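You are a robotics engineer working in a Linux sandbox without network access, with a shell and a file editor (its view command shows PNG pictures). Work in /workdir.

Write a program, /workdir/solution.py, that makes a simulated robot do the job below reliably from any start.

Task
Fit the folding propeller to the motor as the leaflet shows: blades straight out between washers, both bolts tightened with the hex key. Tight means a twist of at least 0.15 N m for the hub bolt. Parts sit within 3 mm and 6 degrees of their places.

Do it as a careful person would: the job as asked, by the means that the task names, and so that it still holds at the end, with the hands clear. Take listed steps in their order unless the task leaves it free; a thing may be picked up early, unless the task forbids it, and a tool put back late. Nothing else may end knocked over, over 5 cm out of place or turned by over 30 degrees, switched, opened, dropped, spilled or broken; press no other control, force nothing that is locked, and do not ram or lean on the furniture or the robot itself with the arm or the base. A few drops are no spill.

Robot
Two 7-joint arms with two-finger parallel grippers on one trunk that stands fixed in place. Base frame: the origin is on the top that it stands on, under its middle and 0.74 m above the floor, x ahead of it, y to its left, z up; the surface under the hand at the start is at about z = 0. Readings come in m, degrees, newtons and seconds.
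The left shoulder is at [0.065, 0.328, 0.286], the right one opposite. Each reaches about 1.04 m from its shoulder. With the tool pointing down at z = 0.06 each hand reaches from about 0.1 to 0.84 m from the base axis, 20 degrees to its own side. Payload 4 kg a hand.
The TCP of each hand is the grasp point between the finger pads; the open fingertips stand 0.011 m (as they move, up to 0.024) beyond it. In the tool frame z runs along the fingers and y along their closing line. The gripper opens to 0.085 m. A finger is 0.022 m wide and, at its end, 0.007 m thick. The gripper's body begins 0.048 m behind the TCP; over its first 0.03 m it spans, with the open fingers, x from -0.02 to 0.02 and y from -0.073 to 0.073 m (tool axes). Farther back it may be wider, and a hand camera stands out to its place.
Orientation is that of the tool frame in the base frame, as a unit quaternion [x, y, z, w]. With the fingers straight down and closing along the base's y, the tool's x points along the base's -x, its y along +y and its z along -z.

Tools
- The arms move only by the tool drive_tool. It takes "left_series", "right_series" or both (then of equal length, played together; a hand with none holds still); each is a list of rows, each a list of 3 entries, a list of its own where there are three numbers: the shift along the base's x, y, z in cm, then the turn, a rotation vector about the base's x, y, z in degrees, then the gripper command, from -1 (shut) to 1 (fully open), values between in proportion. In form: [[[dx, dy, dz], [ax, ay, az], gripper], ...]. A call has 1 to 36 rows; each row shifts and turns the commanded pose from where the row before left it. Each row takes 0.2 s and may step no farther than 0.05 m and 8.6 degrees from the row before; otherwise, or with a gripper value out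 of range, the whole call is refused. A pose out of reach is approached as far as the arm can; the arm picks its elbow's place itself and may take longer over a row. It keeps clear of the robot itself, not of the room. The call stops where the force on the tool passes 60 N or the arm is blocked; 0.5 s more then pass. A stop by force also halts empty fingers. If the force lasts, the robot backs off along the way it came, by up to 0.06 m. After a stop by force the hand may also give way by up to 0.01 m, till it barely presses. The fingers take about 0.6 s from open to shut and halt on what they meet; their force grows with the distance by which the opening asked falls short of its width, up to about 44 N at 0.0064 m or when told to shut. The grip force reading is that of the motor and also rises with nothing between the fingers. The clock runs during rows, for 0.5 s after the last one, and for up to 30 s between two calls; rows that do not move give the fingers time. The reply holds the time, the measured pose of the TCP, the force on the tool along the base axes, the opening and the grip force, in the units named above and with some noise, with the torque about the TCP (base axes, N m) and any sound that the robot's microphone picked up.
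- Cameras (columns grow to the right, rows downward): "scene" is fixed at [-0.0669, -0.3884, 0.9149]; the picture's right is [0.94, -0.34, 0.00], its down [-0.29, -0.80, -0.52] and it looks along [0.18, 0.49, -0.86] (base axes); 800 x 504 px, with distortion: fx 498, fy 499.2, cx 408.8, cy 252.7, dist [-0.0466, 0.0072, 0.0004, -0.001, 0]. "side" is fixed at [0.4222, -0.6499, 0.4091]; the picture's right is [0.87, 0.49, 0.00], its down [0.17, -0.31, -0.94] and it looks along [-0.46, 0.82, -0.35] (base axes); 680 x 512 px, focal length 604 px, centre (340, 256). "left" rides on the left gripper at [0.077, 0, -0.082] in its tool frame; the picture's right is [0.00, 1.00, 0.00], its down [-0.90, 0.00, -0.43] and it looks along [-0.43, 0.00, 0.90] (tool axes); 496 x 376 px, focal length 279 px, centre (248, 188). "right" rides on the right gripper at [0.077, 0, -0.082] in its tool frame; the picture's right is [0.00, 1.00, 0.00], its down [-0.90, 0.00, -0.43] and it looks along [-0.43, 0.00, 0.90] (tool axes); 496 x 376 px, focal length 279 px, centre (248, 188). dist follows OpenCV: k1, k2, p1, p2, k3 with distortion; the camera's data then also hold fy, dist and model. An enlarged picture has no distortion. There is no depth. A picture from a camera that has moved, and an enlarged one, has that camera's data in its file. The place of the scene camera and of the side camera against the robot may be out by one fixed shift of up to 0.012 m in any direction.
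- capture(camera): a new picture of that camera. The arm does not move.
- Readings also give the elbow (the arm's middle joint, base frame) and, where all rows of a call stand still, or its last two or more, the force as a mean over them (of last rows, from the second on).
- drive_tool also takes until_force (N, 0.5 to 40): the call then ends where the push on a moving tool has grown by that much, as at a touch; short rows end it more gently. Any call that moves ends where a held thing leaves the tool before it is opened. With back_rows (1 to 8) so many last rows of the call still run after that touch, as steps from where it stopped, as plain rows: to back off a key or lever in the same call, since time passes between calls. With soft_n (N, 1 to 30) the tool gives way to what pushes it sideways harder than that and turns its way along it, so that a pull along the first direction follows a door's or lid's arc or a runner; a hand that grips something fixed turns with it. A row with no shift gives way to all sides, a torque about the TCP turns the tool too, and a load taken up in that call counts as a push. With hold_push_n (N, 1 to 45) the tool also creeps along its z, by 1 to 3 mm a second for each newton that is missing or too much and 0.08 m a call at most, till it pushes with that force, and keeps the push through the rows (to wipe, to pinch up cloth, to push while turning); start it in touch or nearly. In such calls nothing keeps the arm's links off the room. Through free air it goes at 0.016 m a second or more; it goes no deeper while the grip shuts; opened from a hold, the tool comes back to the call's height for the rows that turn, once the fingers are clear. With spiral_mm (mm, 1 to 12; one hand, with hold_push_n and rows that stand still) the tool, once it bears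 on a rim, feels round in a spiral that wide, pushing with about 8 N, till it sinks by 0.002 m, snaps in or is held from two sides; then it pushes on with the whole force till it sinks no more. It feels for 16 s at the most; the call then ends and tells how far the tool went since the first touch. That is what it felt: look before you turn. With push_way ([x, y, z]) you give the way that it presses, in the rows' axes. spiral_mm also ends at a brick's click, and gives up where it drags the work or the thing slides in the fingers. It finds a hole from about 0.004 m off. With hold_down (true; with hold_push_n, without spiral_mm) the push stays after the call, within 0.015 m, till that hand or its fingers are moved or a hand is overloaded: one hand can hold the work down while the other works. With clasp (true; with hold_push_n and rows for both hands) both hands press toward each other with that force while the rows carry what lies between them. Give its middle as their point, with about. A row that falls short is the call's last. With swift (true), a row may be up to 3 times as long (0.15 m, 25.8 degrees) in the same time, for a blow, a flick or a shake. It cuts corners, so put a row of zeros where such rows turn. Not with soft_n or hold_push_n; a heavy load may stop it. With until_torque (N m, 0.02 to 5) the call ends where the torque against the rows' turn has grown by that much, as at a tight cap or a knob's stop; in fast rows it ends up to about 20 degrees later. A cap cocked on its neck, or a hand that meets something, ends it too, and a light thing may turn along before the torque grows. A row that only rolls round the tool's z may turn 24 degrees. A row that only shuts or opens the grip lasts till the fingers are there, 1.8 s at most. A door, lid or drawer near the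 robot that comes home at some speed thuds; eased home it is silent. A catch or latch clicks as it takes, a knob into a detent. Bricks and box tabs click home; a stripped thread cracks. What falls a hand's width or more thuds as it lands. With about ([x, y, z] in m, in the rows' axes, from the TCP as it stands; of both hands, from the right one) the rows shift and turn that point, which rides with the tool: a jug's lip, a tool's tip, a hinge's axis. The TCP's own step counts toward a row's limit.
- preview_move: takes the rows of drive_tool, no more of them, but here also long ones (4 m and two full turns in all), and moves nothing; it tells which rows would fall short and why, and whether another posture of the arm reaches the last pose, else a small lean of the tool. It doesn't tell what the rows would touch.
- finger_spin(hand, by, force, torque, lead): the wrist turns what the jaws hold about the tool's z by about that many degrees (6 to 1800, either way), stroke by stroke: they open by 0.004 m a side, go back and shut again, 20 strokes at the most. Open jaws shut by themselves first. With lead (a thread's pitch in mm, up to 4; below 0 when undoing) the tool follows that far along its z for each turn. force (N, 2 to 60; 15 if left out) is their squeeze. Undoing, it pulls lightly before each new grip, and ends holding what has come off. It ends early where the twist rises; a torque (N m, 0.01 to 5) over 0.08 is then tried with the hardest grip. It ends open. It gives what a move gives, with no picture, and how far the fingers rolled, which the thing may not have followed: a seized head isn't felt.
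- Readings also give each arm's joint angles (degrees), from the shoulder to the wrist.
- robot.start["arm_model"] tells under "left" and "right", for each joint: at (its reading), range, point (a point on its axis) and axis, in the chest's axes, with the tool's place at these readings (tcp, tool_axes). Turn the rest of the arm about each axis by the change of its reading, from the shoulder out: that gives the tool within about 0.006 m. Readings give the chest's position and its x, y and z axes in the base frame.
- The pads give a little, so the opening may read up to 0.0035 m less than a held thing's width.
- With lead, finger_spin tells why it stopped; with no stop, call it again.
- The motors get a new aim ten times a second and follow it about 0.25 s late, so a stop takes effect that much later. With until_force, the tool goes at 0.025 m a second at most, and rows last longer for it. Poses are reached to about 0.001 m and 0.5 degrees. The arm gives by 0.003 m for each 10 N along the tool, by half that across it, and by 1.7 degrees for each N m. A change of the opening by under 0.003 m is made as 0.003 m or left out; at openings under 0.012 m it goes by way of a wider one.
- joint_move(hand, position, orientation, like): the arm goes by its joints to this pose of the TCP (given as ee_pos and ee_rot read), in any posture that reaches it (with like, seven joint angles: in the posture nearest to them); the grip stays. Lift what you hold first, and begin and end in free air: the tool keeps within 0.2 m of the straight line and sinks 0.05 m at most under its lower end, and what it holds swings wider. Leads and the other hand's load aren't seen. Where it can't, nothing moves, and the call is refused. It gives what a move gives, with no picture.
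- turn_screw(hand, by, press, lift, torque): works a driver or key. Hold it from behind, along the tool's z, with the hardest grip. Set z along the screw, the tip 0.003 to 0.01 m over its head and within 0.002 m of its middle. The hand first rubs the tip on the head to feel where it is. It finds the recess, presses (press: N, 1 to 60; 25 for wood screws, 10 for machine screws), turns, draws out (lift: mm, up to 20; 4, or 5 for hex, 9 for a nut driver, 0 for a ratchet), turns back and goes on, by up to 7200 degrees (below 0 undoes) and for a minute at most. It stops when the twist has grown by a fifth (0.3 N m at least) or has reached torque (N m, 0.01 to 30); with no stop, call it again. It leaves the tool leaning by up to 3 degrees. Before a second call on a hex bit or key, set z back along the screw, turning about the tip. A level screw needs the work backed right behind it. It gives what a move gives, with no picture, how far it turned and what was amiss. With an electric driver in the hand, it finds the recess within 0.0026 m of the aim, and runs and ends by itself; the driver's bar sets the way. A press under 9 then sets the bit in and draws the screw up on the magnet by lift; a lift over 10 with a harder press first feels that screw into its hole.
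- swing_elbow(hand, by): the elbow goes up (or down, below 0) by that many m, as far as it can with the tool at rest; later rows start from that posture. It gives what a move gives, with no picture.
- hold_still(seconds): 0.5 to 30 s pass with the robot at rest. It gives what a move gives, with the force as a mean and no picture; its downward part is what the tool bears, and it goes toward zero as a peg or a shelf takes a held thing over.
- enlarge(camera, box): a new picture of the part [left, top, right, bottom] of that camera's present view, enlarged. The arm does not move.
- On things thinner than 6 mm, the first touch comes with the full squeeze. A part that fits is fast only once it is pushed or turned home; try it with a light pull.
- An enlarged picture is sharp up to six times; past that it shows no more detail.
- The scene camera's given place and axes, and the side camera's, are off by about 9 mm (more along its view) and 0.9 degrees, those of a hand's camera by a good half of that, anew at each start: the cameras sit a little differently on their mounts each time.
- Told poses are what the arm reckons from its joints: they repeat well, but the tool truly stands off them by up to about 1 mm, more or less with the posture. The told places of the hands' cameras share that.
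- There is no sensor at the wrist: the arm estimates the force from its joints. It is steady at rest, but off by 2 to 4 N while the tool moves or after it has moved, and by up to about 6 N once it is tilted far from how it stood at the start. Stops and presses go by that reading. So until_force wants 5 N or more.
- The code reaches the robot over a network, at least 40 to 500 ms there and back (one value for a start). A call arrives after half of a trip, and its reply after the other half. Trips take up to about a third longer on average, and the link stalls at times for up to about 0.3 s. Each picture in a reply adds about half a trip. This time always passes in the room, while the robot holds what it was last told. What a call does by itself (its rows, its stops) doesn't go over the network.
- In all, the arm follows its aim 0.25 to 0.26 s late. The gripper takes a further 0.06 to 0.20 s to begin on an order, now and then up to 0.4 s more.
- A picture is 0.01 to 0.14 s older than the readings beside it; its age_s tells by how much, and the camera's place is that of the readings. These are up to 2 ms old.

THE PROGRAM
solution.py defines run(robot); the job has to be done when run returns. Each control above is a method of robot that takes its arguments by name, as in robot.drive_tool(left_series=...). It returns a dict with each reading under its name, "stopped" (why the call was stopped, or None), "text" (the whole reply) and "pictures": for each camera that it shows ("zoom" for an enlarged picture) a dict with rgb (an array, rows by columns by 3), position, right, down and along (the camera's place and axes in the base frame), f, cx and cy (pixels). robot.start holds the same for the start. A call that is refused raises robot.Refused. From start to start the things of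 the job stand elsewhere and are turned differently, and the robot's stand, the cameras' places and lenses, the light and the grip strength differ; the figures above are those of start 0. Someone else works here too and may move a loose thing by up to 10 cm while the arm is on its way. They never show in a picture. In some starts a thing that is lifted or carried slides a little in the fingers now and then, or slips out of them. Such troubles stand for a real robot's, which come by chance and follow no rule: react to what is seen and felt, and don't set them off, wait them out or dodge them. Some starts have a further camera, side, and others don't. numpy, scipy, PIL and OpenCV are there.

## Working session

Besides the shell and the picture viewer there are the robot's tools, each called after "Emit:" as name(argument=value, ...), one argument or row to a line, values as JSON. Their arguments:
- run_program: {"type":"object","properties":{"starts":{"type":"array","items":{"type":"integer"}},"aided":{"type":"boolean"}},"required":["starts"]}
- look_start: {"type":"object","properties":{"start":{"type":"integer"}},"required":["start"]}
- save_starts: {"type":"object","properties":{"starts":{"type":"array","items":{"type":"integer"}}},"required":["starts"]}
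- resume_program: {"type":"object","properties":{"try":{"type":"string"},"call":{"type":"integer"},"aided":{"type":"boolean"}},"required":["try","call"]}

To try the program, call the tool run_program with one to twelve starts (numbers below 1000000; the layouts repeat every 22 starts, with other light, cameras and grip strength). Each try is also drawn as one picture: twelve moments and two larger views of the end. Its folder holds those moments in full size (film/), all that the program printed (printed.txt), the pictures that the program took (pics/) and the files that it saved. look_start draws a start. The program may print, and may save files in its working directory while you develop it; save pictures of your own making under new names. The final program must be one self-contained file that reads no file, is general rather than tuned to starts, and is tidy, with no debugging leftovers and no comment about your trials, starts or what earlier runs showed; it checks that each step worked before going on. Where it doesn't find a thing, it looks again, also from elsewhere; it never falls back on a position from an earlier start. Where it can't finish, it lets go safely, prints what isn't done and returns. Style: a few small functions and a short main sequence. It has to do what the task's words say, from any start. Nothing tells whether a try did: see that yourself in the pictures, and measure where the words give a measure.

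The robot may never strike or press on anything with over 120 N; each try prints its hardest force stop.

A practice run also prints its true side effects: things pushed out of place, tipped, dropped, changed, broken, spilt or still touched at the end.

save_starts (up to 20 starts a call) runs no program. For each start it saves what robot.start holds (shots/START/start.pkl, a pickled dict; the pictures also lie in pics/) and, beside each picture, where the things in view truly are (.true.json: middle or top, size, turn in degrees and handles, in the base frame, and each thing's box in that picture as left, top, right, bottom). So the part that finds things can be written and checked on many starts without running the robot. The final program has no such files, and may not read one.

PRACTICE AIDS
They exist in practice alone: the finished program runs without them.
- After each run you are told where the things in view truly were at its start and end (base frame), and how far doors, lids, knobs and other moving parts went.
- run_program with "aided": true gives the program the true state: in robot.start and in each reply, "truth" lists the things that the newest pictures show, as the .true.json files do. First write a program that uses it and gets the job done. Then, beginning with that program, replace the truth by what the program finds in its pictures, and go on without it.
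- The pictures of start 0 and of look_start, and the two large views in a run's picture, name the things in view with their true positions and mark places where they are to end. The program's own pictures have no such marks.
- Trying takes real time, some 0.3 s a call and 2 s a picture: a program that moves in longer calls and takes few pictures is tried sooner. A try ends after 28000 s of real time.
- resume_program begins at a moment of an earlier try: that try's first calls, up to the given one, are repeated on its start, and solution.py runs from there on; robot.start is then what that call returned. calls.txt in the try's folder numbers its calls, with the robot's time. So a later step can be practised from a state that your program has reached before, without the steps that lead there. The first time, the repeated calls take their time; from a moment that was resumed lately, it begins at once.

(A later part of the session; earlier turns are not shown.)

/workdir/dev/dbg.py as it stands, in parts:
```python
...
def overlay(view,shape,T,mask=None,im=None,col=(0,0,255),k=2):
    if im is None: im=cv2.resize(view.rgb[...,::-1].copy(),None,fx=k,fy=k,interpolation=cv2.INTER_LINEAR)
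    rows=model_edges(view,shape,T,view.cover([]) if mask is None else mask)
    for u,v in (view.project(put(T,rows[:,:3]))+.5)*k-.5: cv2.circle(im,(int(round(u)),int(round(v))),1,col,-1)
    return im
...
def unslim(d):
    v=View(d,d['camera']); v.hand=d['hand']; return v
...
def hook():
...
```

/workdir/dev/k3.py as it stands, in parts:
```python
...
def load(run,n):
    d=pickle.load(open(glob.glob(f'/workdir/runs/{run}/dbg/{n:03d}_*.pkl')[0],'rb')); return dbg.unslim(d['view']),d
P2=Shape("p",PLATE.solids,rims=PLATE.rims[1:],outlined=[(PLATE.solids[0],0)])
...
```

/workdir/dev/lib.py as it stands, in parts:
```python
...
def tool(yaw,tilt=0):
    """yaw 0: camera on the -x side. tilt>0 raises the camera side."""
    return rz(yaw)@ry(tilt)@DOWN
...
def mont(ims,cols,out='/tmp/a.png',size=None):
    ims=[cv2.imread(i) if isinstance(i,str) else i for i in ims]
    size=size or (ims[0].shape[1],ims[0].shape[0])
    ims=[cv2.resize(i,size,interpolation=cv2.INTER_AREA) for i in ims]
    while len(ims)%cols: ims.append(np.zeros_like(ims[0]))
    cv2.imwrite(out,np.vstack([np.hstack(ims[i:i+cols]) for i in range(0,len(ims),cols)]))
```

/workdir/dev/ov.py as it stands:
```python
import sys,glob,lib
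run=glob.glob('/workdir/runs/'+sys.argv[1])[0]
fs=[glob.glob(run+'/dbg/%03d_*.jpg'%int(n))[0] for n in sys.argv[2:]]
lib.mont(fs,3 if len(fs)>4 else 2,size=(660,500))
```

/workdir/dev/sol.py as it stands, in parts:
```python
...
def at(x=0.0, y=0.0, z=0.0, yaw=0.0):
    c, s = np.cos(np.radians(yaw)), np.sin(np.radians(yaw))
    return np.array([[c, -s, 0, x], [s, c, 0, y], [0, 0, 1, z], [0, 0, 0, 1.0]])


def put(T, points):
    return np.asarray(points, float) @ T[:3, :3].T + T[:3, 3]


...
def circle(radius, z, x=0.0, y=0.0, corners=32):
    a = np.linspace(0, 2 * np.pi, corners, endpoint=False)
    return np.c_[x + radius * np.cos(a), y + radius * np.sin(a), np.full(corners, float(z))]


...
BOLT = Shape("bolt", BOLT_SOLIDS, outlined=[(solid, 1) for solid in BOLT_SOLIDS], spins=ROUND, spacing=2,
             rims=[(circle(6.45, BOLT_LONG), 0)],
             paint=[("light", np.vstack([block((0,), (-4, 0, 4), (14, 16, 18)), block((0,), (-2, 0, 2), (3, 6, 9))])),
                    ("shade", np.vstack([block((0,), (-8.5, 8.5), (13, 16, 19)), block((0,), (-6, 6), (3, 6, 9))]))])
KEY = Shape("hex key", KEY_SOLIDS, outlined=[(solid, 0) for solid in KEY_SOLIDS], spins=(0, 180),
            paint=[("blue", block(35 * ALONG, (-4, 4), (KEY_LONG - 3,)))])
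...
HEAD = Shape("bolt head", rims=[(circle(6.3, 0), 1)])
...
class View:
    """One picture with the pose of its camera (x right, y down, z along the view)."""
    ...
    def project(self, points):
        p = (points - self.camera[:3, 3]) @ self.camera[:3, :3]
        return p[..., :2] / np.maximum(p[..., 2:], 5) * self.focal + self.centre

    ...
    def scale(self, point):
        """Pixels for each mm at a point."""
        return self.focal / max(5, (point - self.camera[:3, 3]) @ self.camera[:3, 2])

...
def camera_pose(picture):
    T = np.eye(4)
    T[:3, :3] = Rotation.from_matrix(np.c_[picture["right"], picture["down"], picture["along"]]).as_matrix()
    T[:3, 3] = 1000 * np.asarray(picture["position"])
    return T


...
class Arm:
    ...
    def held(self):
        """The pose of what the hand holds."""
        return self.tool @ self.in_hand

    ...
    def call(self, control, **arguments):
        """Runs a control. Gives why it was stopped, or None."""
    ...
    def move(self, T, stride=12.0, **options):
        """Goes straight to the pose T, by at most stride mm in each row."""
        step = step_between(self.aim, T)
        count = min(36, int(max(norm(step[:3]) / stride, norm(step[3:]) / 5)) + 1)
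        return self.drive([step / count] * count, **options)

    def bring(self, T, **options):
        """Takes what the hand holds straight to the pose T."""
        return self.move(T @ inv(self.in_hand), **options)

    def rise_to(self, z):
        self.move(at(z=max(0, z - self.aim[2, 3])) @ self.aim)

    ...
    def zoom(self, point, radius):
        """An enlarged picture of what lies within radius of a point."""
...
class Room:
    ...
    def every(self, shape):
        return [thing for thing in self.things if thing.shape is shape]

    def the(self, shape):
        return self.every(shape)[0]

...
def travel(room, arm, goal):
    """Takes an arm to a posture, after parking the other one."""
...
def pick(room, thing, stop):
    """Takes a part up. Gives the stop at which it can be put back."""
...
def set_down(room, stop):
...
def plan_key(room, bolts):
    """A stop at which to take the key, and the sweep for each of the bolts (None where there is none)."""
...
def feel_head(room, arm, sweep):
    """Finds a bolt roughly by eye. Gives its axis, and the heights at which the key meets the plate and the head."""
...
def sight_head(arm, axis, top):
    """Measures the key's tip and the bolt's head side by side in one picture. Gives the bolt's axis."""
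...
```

Emit:
resume_program(
  try="030_start0",
  call=301,
  aided=true,
)

```text
start 0: the program ran to its end; ended at 2100 s after 824 calls; force stops 0; side effects: none; picture: runs/031_start0/film.png
truly, at the start (base frame, m): propeller blade middle [0.197, 0.548, 0.007], turned 4.0 degrees; nylon washer middle [0.055, -0.075, 0.016], turned -90.0 degrees; nylon washer middle [0.102, -0.075, 0.016], turned -90.0 degrees; propeller blade middle [0.192, 0.681, 0.007], turned 6.0 degrees; nylon washer middle [0.055, -0.125, 0.016], turned -90.0 degrees; nylon washer middle [0.102, -0.125, 0.016], turned -90.0 degrees; clamp plate middle [0.099, -0.218, 0.004], turned -146.0 degrees; hub bolt middle [0.145, -0.075, 0.015], turned -90.0 degrees; hub bolt middle [0.171, -0.114, 0.012], turned -83.0 degrees; t-handle hex key middle [0.205, -0.1, 0.066], turned -90.0 degrees; leaflet middle [0.467, 0.18, 0.133], turned -84.0 degrees; tape measure middle [0.52, -0.27, 0.033], turned -107.0 degrees
truly, at the end (base frame, m): propeller blade middle [0.155, 0.387, 0.061], turned 90.0 degrees; nylon washer middle [0.155, 0.224, 0.053], turned -105.0 degrees; nylon washer middle [0.155, 0.277, 0.053], turned 152.0 degrees; propeller blade middle [0.155, 0.114, 0.061], turned -90.0 degrees; nylon washer middle [0.155, 0.224, 0.065], turned 102.0 degrees; nylon washer middle [0.155, 0.277, 0.065], turned 116.0 degrees; clamp plate middle [0.155, 0.25, 0.07], turned 90.0 degrees; hub bolt middle [0.155, 0.223, 0.072], turned 4.0 degrees; hub bolt middle [0.15, 0.263, 0.08], turned 2.0 degrees
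[1117] !! set_down the hex key does not go onto its seat
[1117] !! persist the hex key does not go onto its seat
NOT DONE the hex key does not go onto its seat
```

```bash
cd /workdir; cut -c1-125 runs/031_start0/trace.txt | head -44; grep -nE "tight|bears|turn True|set |TEXT|sight|check_hold" runs/031_start0/trace.txt | cut -c1-140 | sed -n 5,32p
```

```text
[301] STEP 9 key cpu 1
[301]  pick hex key r m-8.1 t-8 yaw-90 at [ 206. -101.    5.] w 18 30.0
[303]    #1 look_again hex key q0.88 n117 [-0.7  1.3 -0.2  0.  -0.   0.2] TRUE-seen [ 0.2 -0.6  0.2] yaw 0.1 tilt 0.0
[306]    feel False short 0.3 F [-2. -0.  2.] 
[308]    gap 17.9
[308]  tighten 180 -3.0
[312]    #2 check_hold hex key q0.92 n88 [ 0.4 -2.2 -0.2 -0.5 -0.5 -0.3] TRUE-seen [-0.2  0.4  0.5] yaw 0.2 tilt 0.0
[313]    #3 line_up clamp plate q0.91 n128 [ 0.2  0.5 -0.   0.   0.   0.1] TRUE-seen [ 0.  -0.4  0.1] yaw -0.0 tilt 0.0
[316]    feel True short 6.5 F [-1.  0.  3.] z 74.4
[316]       off [0.1 0.3] at [155.3 239.3] sl 0.2
[319]    feel True short 9.8 F [0. 0. 1.] z 88.2
[319]       off [-0.2  0. ] at [155. 230.] sl 0.2
[322]    #4 sight_head hex key q1.00 n99 [-0.2  0.4 -0.   0.   0.   0. ] TRUE-seen [ 0.5 -0.3  0.2] yaw 0.7 tilt 1.0
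[322]    #5 sight_head bolt head q0.65 n60 [ 0.1 -0.4  0.  -0.  -0.   0. ] 
[324]    feel True short 7.7 F [-0. -1.  1.] z 88.1
[324]       off [-1.  -0.4] at [154.7 225. ] sl 0.1
[327]    feel True short 6.6 F [-0. -1.  2.] z 87.0
[327]       off [1. 0.] at [155.1 222.1] sl 0.2
[328]    turn False yaw 172 z 85.2 M 0.01 F [-0.  2.  0.] gap 17.9
[329]    feel False short 1.7 F [-2.  1.  4.] z 82.6
[332]    feel True short 8.3 F [ 0. -1.  1.] z 87.3
[332]       off [-0.6 -0.3] at [154.8 223.2] sl 0.2
[335]    feel False short 3.6 F [ 0. -1.  7.] z 82.6
[335]       off [-0.   0.1] at [155.2 221.7] sl 0.2
[336]    turn False yaw 172 z 81.9 M 0.06 F [1. 0. 6.] gap 17.9
[339]    feel True short 8.1 F [-1.  1.  0.] z 87.0
[339]       off [ 0.3 -1. ] at [154.1 221.4] sl 0.4
[342]    feel True short 8.0 F [-0.  0.  2.] z 86.9
[342]       off [0.2 0.5] at [155.6 220.6] sl 0.3
[345]    feel True short 6.8 F [-0. -0.  2.] z 85.6
[345]       off [-0.8 -0.2] at [155.7 222.1] sl 0.3
[346]    turn False yaw 172 z 86.0 M 0.16 F [-2.  2.  3.] gap 17.9
[347]    feel True short 6.8 F [0. 2. 2.] z 86.4
[350]    feel True short 3.3 F [0. 1. 2.] z 82.1
[350]       off [-0.  0.] at [155.9 222.2] sl 0.9
[351]    turn False yaw 172 z 81.9 M 0.09 F [-2.  1.  0.] gap 17.9
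[354]    feel False short 3.1 F [ 1. -0.  6.] z 81.5
[354]       off [-0.  -0.3] at [155.6 222.2] sl 0.2
[355]    turn False yaw 172 z 80.7 M 0.13 F [ 1. -1.  4.] gap 17.9
[358]    feel True short 3.1 F [-1. -1.  2.] z 81.0
[358]       off [ 0.4 -0.1] at [155.6 221.8] sl 0.2
[359]    turn False yaw 172 z 80.8 M 0.16 F [-1.  1. -3.] gap 17.9
[362]    feel True short 7.5 F [ 0. -1.  1.] z 84.9
[362]       off [-1.7  0.3] at [155.9 223.7] sl 0.3
68:[395]    turn True yaw -62 z 77.1 M 0.13 F [-1.  1.  1.] gap 17.9
72:[398]   bears True M 0.07
73:[398]  tight True
74:[399]  tighten 60 -0.0
75:[402]    #6 check_hold hex key q0.92 n88 [-0.9  0.5 -0.2  0.4  0.5  0.9] TRUE-seen [ 0.8 -1.   0.4] yaw -0.7 tilt 1.0
81:[412]    #8 sight_head hex key q1.00 n95 [ 0.4 -0.  -0.  -0.  -0.   0. ] TRUE-seen [-0.  -1.5  0.9] yaw -0.9 tilt 0.0
82:[412]    #9 sight_head bolt head q0.28 n60 [ 0.2  0.2 -0.  -0.  -0.  -0. ] 
85:[414]  tight False
86:[415]  tighten 60 -0.0
87:[418]    #10 check_hold hex key q0.92 n87 [-0.1  0.  -0.2  0.   0.  -0.1] TRUE-seen [ 0.4 -0.9  1.2] yaw -0.9 tilt 0.0
93:[428]    #12 sight_head hex key q0.99 n110 [ 0.2 -0.   0.  -0.  -0.  -0. ] TRUE-seen [-0.1 -0.6  0.6] yaw -0.9 tilt 0.0
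94:[428]    #13 sight_head bolt head q0.33 n60 [ 2.5 -2.1  0.  -0.   0.   0. ] 
97:[430]  tight False
98:[431]  tighten 60 -0.0
99:[434]    #14 check_hold hex key q0.93 n89 [ 0.1 -0.   0.1 -0.  -0.  -0.1] TRUE-seen [ 0.1 -1.3  0.8] yaw -0.9 tilt 0.0
105:[444]    #16 sight_head hex key q0.98 n119 [ 0.3  0.1  0.   0.  -0.  -0. ] TRUE-seen [-0.2 -0.7  0.4] yaw 0.1 tilt 1.0
106:[444]    #17 sight_head bolt head q0.28 n60 [ 1.  -1.8 -0.  -0.  -0.  -0. ] 
109:[446]  tight False
110:[447]  tighten 60 -0.0
111:[450]    #18 check_hold hex key q0.89 n89 [ 0.   0.2 -0.   0.1 -0.  -0. ] TRUE-seen [-0.1 -0.9  0.8] yaw -0.9 tilt 0.0
117:[460]    #20 sight_head hex key q0.98 n126 [ 0.3  0.   0.   0.  -0.   0. ] TRUE-seen [ 0.4 -1.5  1. ] yaw -0.8 tilt 1.0
118:[460]    #21 sight_head bolt head q0.28 n60 [ 1.7 -1.6  0.  -0.   0.  -0. ] 
121:[462]  tight False
122:[463]  set r m-8.1 t-8 yaw-90 at [205. -99.   5.]
123:[467]    #22 check_hold hex key q0.85 n86 [-0.  -1.5  0.6 -0.9 -0.1 -0.3] TRUE-seen [-0.1  1.2  0. ] yaw -0.5 tilt 0.0
126:[473]    #24 check_hold hex key q0.95 n88 [ 0.   1.9 -0.1  0.9 -0.  -0.1] TRUE-seen [-0.1 -0.4  0.6] yaw 0.2 tilt 1.0
135:[497]  tighten 120 -6.6
136:[501]    #28 check_hold hex key q0.96 n96 [-3.5 -3.5 -0.2 -0.7  1.1 -0.1] TRUE-seen [0.9 1.8 1.8] yaw 0.1 tilt 0.0
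```

```bash
cd /workdir; sed -n 74,85p runs/031_start0/trace.txt | cut -c1-200; python3 dev/ov.py 031_start0 5 7 9 13
```

```text
[399]  tighten 60 -0.0
[402]    #6 check_hold hex key q0.92 n88 [-0.9  0.5 -0.2  0.4  0.5  0.9] TRUE-seen [ 0.8 -1.   0.4] yaw -0.7 tilt 1.0
[403]    #7 line_up clamp plate q0.83 n125 [ 1.4  0.1 -0.   0.  -0.   0.1] TRUE-seen [-1.4 -1.4 -0.9] yaw -0.1 tilt 0.0
[406]    feel True short 12.2 F [-0. -1.  2.] z 86.4
[406]       off [-0.4 -0.1] at [156.8 263.6] sl 0.1
[409]    feel False short -0.6 F [-1. -1.  1.] z 89.8
[409]       off [ 0.7 -0.4] at [155.7 273.3] sl 0.1
[412]    #8 sight_head hex key q1.00 n95 [ 0.4 -0.  -0.  -0.  -0.   0. ] TRUE-seen [-0.  -1.5  0.9] yaw -0.9 tilt 0.0
[412]    #9 sight_head bolt head q0.28 n60 [ 0.2  0.2 -0.  -0.  -0.  -0. ] 
[414]    feel False short -0.7 F [-0. -0.  1.] z 81.3
[414]       off [ 0.5 -0.8] at [155.9 279.2] sl 0.1
[414]  tight False
```

View /tmp/a.png

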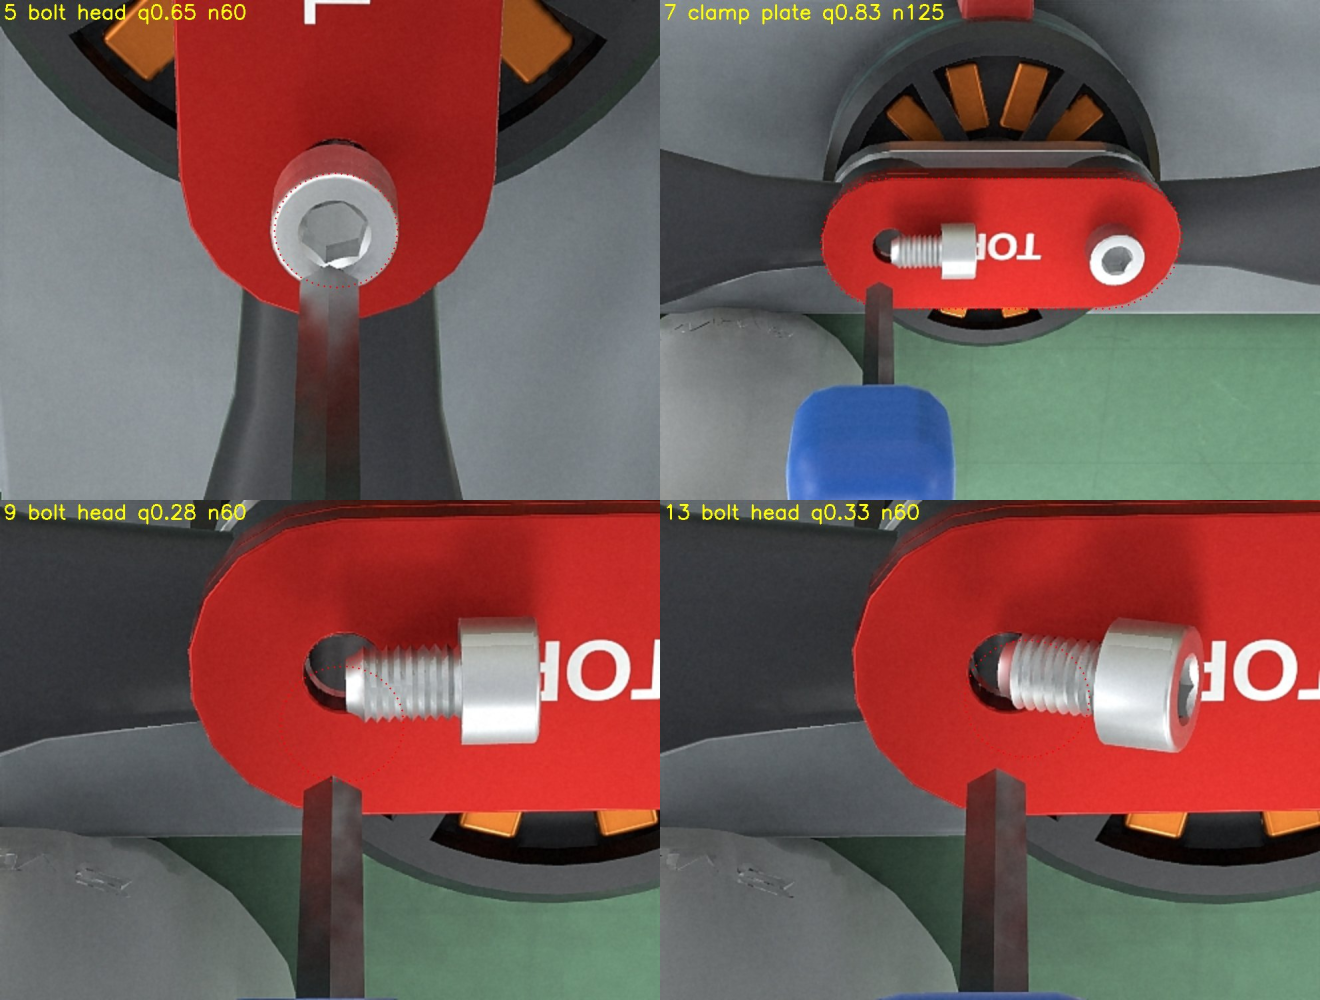

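```bash
cd /workdir/dev; cat > k4.py <<'EOF'
import sol,dbg,pickle,glob,sys
from sol import *
def load(run,n):
    d=pickle.load(open(glob.glob(f'/workdir/runs/{run}/dbg/{n:03d}_*.pkl')[0],'rb')); return dbg.unslim(d['view']),d
va,da=load('031_start0',4); vb,db=load('031_start0',5)
K=da['fit'][0]; H=db['fit'][0]
print('tip',K[:3,3],'guess',da['guesses'][0][:3,3],'head',H[:3,3],'cam',vb.camera[:3,3],'scale',vb.scale(H[:3,3]),vb.rgb.shape)
print(vb.project(put(K,circle(3.46,0,corners=6))),vb.project(H[:3,3]))
im=dbg.overlay(vb,KEY,K,k=4); im=dbg.overlay(vb,HEAD,H,im=im,col=(0,255,0),k=4)
c=(vb.project(H[:3,3])*4).astype(int); cv2.imwrite('/tmp/a.png',cv2.getRectSubPix(im,(600,700),(float(c[0]),float(c[1]+60))))
EOF
python3 k4.py; grep -E "^(30[0-9]|39[0-9]|40[0-3]) " ../runs/031_start0/calls.txt | awk '{printf "%s:%s ",$1,$2}'; ls ../runs/031_start0/film
```

```text
tip [154.45 217.59  89.79] guess [154.62 217.18  89.79] head [155.03 224.    88.18] cam [156.03 314.15 293.63] scale 7.341986336501063 (376, 496, 3)
[[247.47 244.15]
 [269.16 232.95]
 [269.34 210.05]
 [247.45 198.36]
 [225.58 209.85]
 [225.77 232.75]] [252.07 173.45]
300:724.9 301:732.4 302:737.3 303:737.6 304:739.3 305:740.9 306:743.8 307:745.2 308:747.2 309:750.0 390:971.2 391:973.1 392:974.1 393:975.2 394:977.8 395:981.7 396:982.9 397:983.9 398:985.1 399:986.6 400:989.7 401:990.8 402:991.1 403:991.7 00_0s.png
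01_57s.png
02_120s.png
03_193s.png
04_318s.png
05_500s.png
06_771s.png
07_955s.png
08_1175s.png
09_1445s.png
10_1777s.png
11_2100s.png
```

View /tmp/a.png

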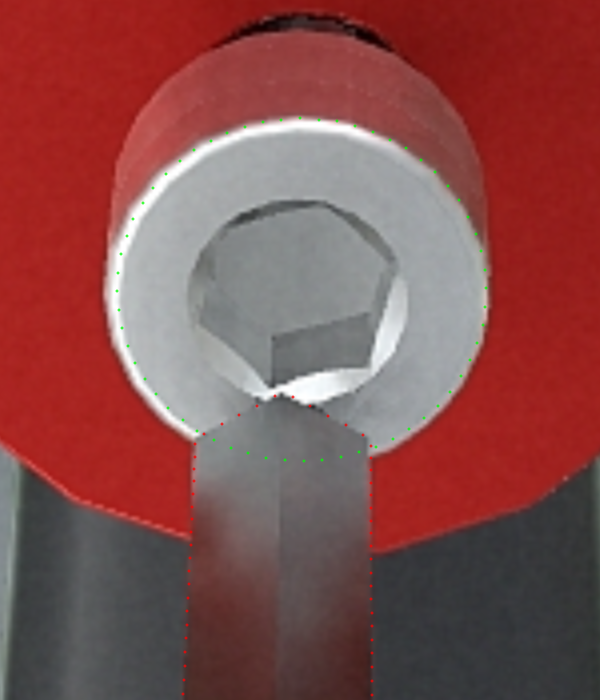

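```bash
cd /workdir; cat > solution.py <<'EOF'
import sys,os; os.environ['OMP_NUM_THREADS']='1'; sys.path.insert(0,'/workdir/dev')
import sol,dbg,time; dbg.hook()
from sol import *
def run(robot):
    room,_=dbg.load(robot,'/workdir/runs/030_start0/state_9.pkl'); r=room.arms[0].robot
    stop,sweeps=sol.plan_key(room,room.every(BOLT)); arm=stop.arm
    home=sol.pick(room,room.the(KEY),stop)
    for cam in ('scene','side'):
        p=r.capture(camera=cam)['pictures'][cam]; v=View(p,camera_pose(p)); u=v.project(arm.held[:3,3])
        w,h=v.size/6/2; box=[int(u[0]-w),int(u[1]-h),int(u[0]+w),int(u[1]+h)]
        try:
            z=r.enlarge(camera=cam,box=box)['pictures']['zoom']; cv2.imwrite(cam+'_tip.png',np.asarray(z['rgb'])[...,::-1]); print(cam,z['f']/norm(v.camera[:3,3]-arm.held[:3,3]))
        except Exception as e: print(e)
    sol.travel(room,arm,sweeps[0].posture)
    T=at(z=25)@sweeps[0].pose
    def res(S): return (arm.held-S)[:3,3].round(1)
    for d in ((9,0,0),(0,0,0),(0,9,0),(0,0,0),(0,0,-5),(0,0,0),(.9,0,0),(.9,0,-5),(-.9,0,0),(-.9,0,-5)):
        S=T@at(*d); arm.bring(S); o=[res(S)]
        for k in range(2): arm.call('hold_still',seconds=.5); o.append(res(S))
        print(d,*o)
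    print('feedback')
    for d in ((9,0,0),(0,0,0),(0,9,0),(0,0,0),(.9,0,0)):
        S=T@at(*d); arm.bring(S); o=[res(S)]
        for k in range(3): arm.move(at(*-0.7*(arm.held-S)[:3,3])@arm.aim); o.append(res(S))
        arm.move(at(z=-3)@arm.aim,stride=1); print(d,*o,'down',res(S))
    sol.set_down(room,home)
EOF
```

```text
(no output)
```

Emit:
resume_program(
  try="030_start0",
  call=301,
  aided=true,
)

```text
start 0: the program ran to its end; ended at 850 s after 85 calls; force stops 0; side effects: none; picture: runs/032_start0/film.png
truly, at the start (base frame, m): propeller blade middle [0.197, 0.548, 0.007], turned 4.0 degrees; nylon washer middle [0.055, -0.075, 0.016], turned -90.0 degrees; nylon washer middle [0.102, -0.075, 0.016], turned -90.0 degrees; propeller blade middle [0.192, 0.681, 0.007], turned 6.0 degrees; nylon washer middle [0.055, -0.125, 0.016], turned -90.0 degrees; nylon washer middle [0.102, -0.125, 0.016], turned -90.0 degrees; clamp plate middle [0.099, -0.218, 0.004], turned -146.0 degrees; hub bolt middle [0.145, -0.075, 0.015], turned -90.0 degrees; hub bolt middle [0.171, -0.114, 0.012], turned -83.0 degrees; t-handle hex key middle [0.205, -0.1, 0.066], turned -90.0 degrees; leaflet middle [0.467, 0.18, 0.133], turned -84.0 degrees; tape measure middle [0.52, -0.27, 0.033], turned -107.0 degrees
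truly, at the end (base frame, m): propeller blade middle [0.155, 0.387, 0.061], turned 90.0 degrees; propeller blade middle [0.155, 0.114, 0.061], turned -90.0 degrees; clamp plate middle [0.155, 0.251, 0.071], turned 90.0 degrees; hub bolt middle [0.155, 0.223, 0.078], turned 45.0 degrees; hub bolt middle [0.156, 0.267, 0.081], turned 1.0 degrees; t-handle hex key middle [0.205, -0.099, 0.066], turned -90.0 degrees; leaflet middle [0.467, 0.18, 0.133], turned -84.0 degrees; tape measure middle [0.52, -0.27, 0.033], turned -107.0 degrees
scene 3.165521391099718
side 5.257388541145771
(9, 0, 0) [-1.1  0.2  0.2] [-0.6 -0.   0. ] [-0.6  0.1  0. ]
(0, 0, 0) [-0.2 -0.4 -0.2] [-0.3 -0.3 -0.1] [-0.3 -0.3 -0.1]
(0, 9, 0) [-1.1  0.5 -0.5] [-0.7  0.6 -0.2] [-0.7  0.6 -0.3]
(0, 0, 0) [0.  0.2 0.2] [-0.2  0.3 -0.3] [-0.2  0.3 -0.3]
(0, 0, -5) [-0.4  0.3 -0.4] [-0.2  0.4  0.1] [-0.3  0.4  0.1]
(0, 0, 0) [0.2 0.5 0. ] [ 0.2  0.3 -0.4] [ 0.2  0.4 -0.3]
(0.9, 0, 0) [-0.5  0.4  0. ] [-0.2  0.4  0. ] [-0.2  0.4  0.1]
(0.9, 0, -5) [-0.2  0.2 -0.3] [0.1 0.6 0. ] [0.1 0.6 0. ]
(-0.9, 0, 0) [-0.4 -0.3  0.1] [-0.5 -0.3 -0.1] [-0.5 -0.3  0. ]
(-0.9, 0, -5) [-0.6 -0.1 -0.2] [-0.5 -0.   0.2] [-0.5 -0.   0.2]
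feedback
(9, 0, 0) [-1.6  0.5 -0.4] [ 0.5 -0.5  0.2] [ 0.9  0.1 -0.3] [0.7 0.2 0.2] down [-0.1  0.6 -2.8]
(0, 0, 0) [ 0.1  0.4 -0.9] [ 0.  -0.   0.1] [ 0.  -0.  -0.1] [ 0. -0.  0.] down [-0.1 -0.2 -3.1]
(0, 9, 0) [-0.5 -0.3 -0.4] [ 0.3  0.6 -0.6] [-0.5  0.   0.4] [-0.3 -0.2  0. ] down [ 0.1  0.1 -3.1]
(0, 0, 0) [ 0.2 -0.2 -0.8] [ 0.2 -0.  -0.2] [-0.9  0.4 -0.1] [ 0.2 -0.  -0.9] down [ 0.3  0.1 -3.5]
(0.9, 0, 0) [-0.1  0.6 -0.9] [ 0.2  0.2 -0.4] [ 0.1  0.2 -0.5] [ 0.1  0.2 -0.5] down [-0.1 -0.  -2.8]
```

```bash
cd /workdir; python3 -c "
import sys; sys.path.insert(0,'dev'); import lib,glob
lib.mont(['runs/032_start0/scene_tip.png','runs/032_start0/side_tip.png']+sorted(glob.glob('runs/030_start0/dbg/05[23]_*.jpg')),2,size=(660,500))"; grep -E "#5[0-4] " runs/030_start0/trace.txt | cut -c1-150;  grep -E "^\[(29[0-9]|30[01])\]" runs/030_start0/trace.txt | grep feel | cut -c1-150
```

```text
[285]    #50 look_again bolt q0.94 n120 [ 0.9  1.3 -0.1 -0.   0.   0. ] TRUE-seen [-1.3 -1.5  0.3] yaw 15.0 tilt 0.0
[294]    #51 check_hold bolt q0.93 n68 [ 0.9 -0.2  0.1 -1.5  0.3  0. ] TRUE-seen [0.4 0.1 0.2] yaw 87.8 tilt 1.0
[295]    #52 line_up clamp plate q0.97 n96 [-0.3  0.  -0.   0.   0.  -0.3] TRUE-seen [ 0.2 -0.8  0.1] yaw 0.1 tilt 0.0
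[301]    #53 look_again bolt q0.98 n120 [ 0.2 -0.2  0.2  0.   0.  -0. ] TRUE-seen [-0.  -0.7 -0. ] yaw 89.1 tilt 0.0
[303]    #54 look_again hex key q0.88 n118 [-0.8  1.5 -0.2  0.  -0.   0.2] TRUE-seen [ 0.2 -0.7  0.2] yaw 0.1 tilt 0.0
[297]    feel False short 1.5 F [-0. -5.  5.] z 68.4
```

View /tmp/a.png

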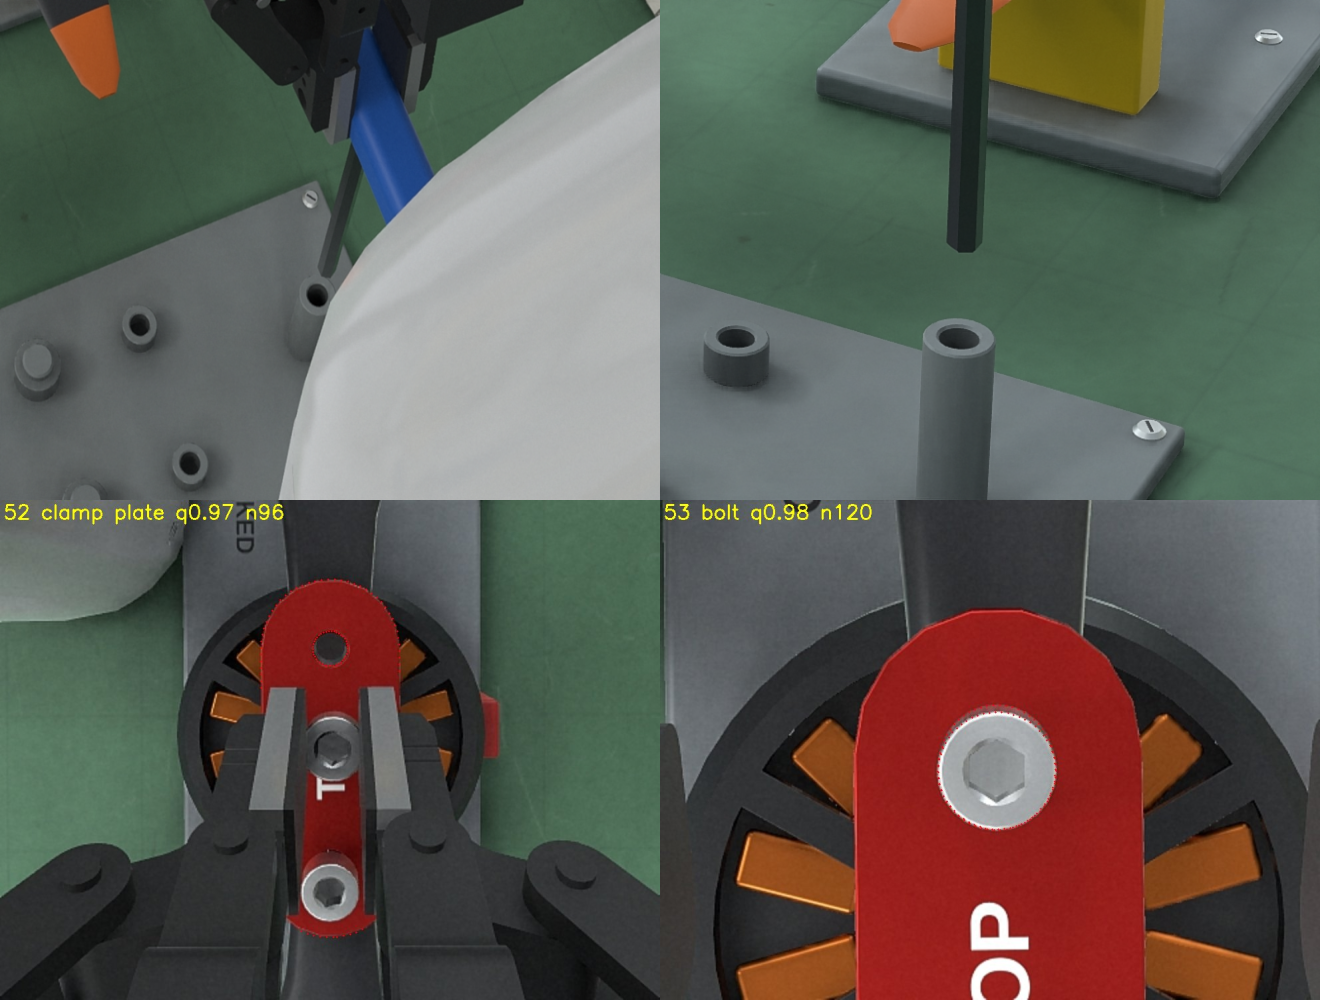

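```bash
cd /workdir; cat > solution.py <<'EOF'
import sys,os; os.environ['OMP_NUM_THREADS']='1'; sys.path.insert(0,'/workdir/dev')
import sol,dbg,time; dbg.hook()
from sol import *
def run(robot):
    room,_=dbg.load(robot,'/workdir/runs/030_start0/state_9.pkl'); r=room.arms[0].robot
    def bolts(tag):
        r.capture(camera='side'); print(tag,[(t['centre'],t['tilt']) for t in r.truth if 'bolt' in t['name']])
    bolts('resume')
    stop,sweeps=sol.plan_key(room,room.every(BOLT)); arm=stop.arm
    home=sol.pick(room,room.the(KEY),stop); bolts('picked')
    axis,floor,top=sol.feel_head(room,arm,sweeps[0]); bolts('felt')
    axis=sol.sight_head(arm,axis,top); print(axis[:3,3],floor,top)
    ims=[]
    p=r.capture(camera='side')['pictures']['side']; v=View(p,camera_pose(p)); u=v.project(put(axis,(0,0,top))); w,h=v.size/6/2; box=[int(u[0]-w),int(u[1]-h),int(u[0]+w),int(u[1]+h)]
    for dx in (-1,0,1,2,3):
        aim=axis@at(dx); arm.bring(aim@at(z=top+2)); arm.call('hold_still',seconds=.5)
        arm.move(at(z=-8)@arm.aim,stride=.5,until_force=5); print(dx,(inv(axis)@arm.held)[:3,3].round(1),arm.force)
        vw=arm.zoom(put(axis,(0,0,top)),14); im=dbg.overlay(vw,KEY,arm.held,k=1); im=dbg.overlay(vw,HEAD,axis@at(z=top),im=im,col=(0,255,0),k=1)
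        z=np.asarray(r.enlarge(camera='side',box=box)['pictures']['zoom']['rgb'])[...,::-1]
        ims.append(np.vstack([im[60:330,110:390],z[100:400,200:480]]))
        arm.rise_to(arm.tool[2,3]+4)
    cv2.imwrite('touch.png',np.hstack(ims)); bolts('end')
EOF
```

```text
(no output)
```

Emit:
resume_program(
  try="030_start0",
  call=301,
  aided=true,
)

```text
start 0: the program ran to its end; ended at 814 s after 56 calls; force stops 0; side effects: fp key is still touched; picture: runs/033_start0/film.png
truly, at the start (base frame, m): propeller blade middle [0.197, 0.548, 0.007], turned 4.0 degrees; nylon washer middle [0.055, -0.075, 0.016], turned -90.0 degrees; nylon washer middle [0.102, -0.075, 0.016], turned -90.0 degrees; propeller blade middle [0.192, 0.681, 0.007], turned 6.0 degrees; nylon washer middle [0.055, -0.125, 0.016], turned -90.0 degrees; nylon washer middle [0.102, -0.125, 0.016], turned -90.0 degrees; clamp plate middle [0.099, -0.218, 0.004], turned -146.0 degrees; hub bolt middle [0.145, -0.075, 0.015], turned -90.0 degrees; hub bolt middle [0.171, -0.114, 0.012], turned -83.0 degrees; t-handle hex key middle [0.205, -0.1, 0.066], turned -90.0 degrees; leaflet middle [0.467, 0.18, 0.133], turned -84.0 degrees; tape measure middle [0.52, -0.27, 0.033], turned -107.0 degrees
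truly, at the end (base frame, m): propeller blade middle [0.155, 0.387, 0.061], turned 90.0 degrees; nylon washer middle [0.155, 0.224, 0.053], turned -105.0 degrees; nylon washer middle [0.155, 0.277, 0.053], turned 152.0 degrees; propeller blade middle [0.155, 0.114, 0.061], turned -90.0 degrees; nylon washer middle [0.155, 0.224, 0.066], turned 102.0 degrees; clamp plate middle [0.155, 0.251, 0.071], turned 90.0 degrees; hub bolt middle [0.155, 0.223, 0.078], turned 45.0 degrees; hub bolt middle [0.156, 0.267, 0.081], turned 1.0 degrees; t-handle hex key middle [0.154, 0.227, 0.14], turned -90.0 degrees; leaflet middle [0.467, 0.18, 0.133], turned -84.0 degrees
resume [([0.155, 0.223, 0.078], 0), ([0.156, 0.267, 0.081], 89)]
picked [([0.155, 0.223, 0.078], 0), ([0.156, 0.267, 0.081], 89)]
felt [([0.155, 0.223, 0.078], 0), ([0.156, 0.267, 0.081], 89)]
[154.97 224.41   0.  ] 74.64290436212158 78.80257900183335
-1 [ 1.4 -0.1 75.5] [-0.2  2.4 -0.3]
0 [ 1.7 -0.1 75.3] [0.4 2.1 0.1]
1 [ 1.7 -0.1 75.5] [-0.3  1.1  1.1]
2 [ 1.6  0.  75.3] [ 1.2  1.4 -0.6]
3 [ 2.2  0.4 75.7] [-0.1  2.5  0.8]
end [([0.155, 0.223, 0.078], 0), ([0.156, 0.267, 0.081], 89)]
```

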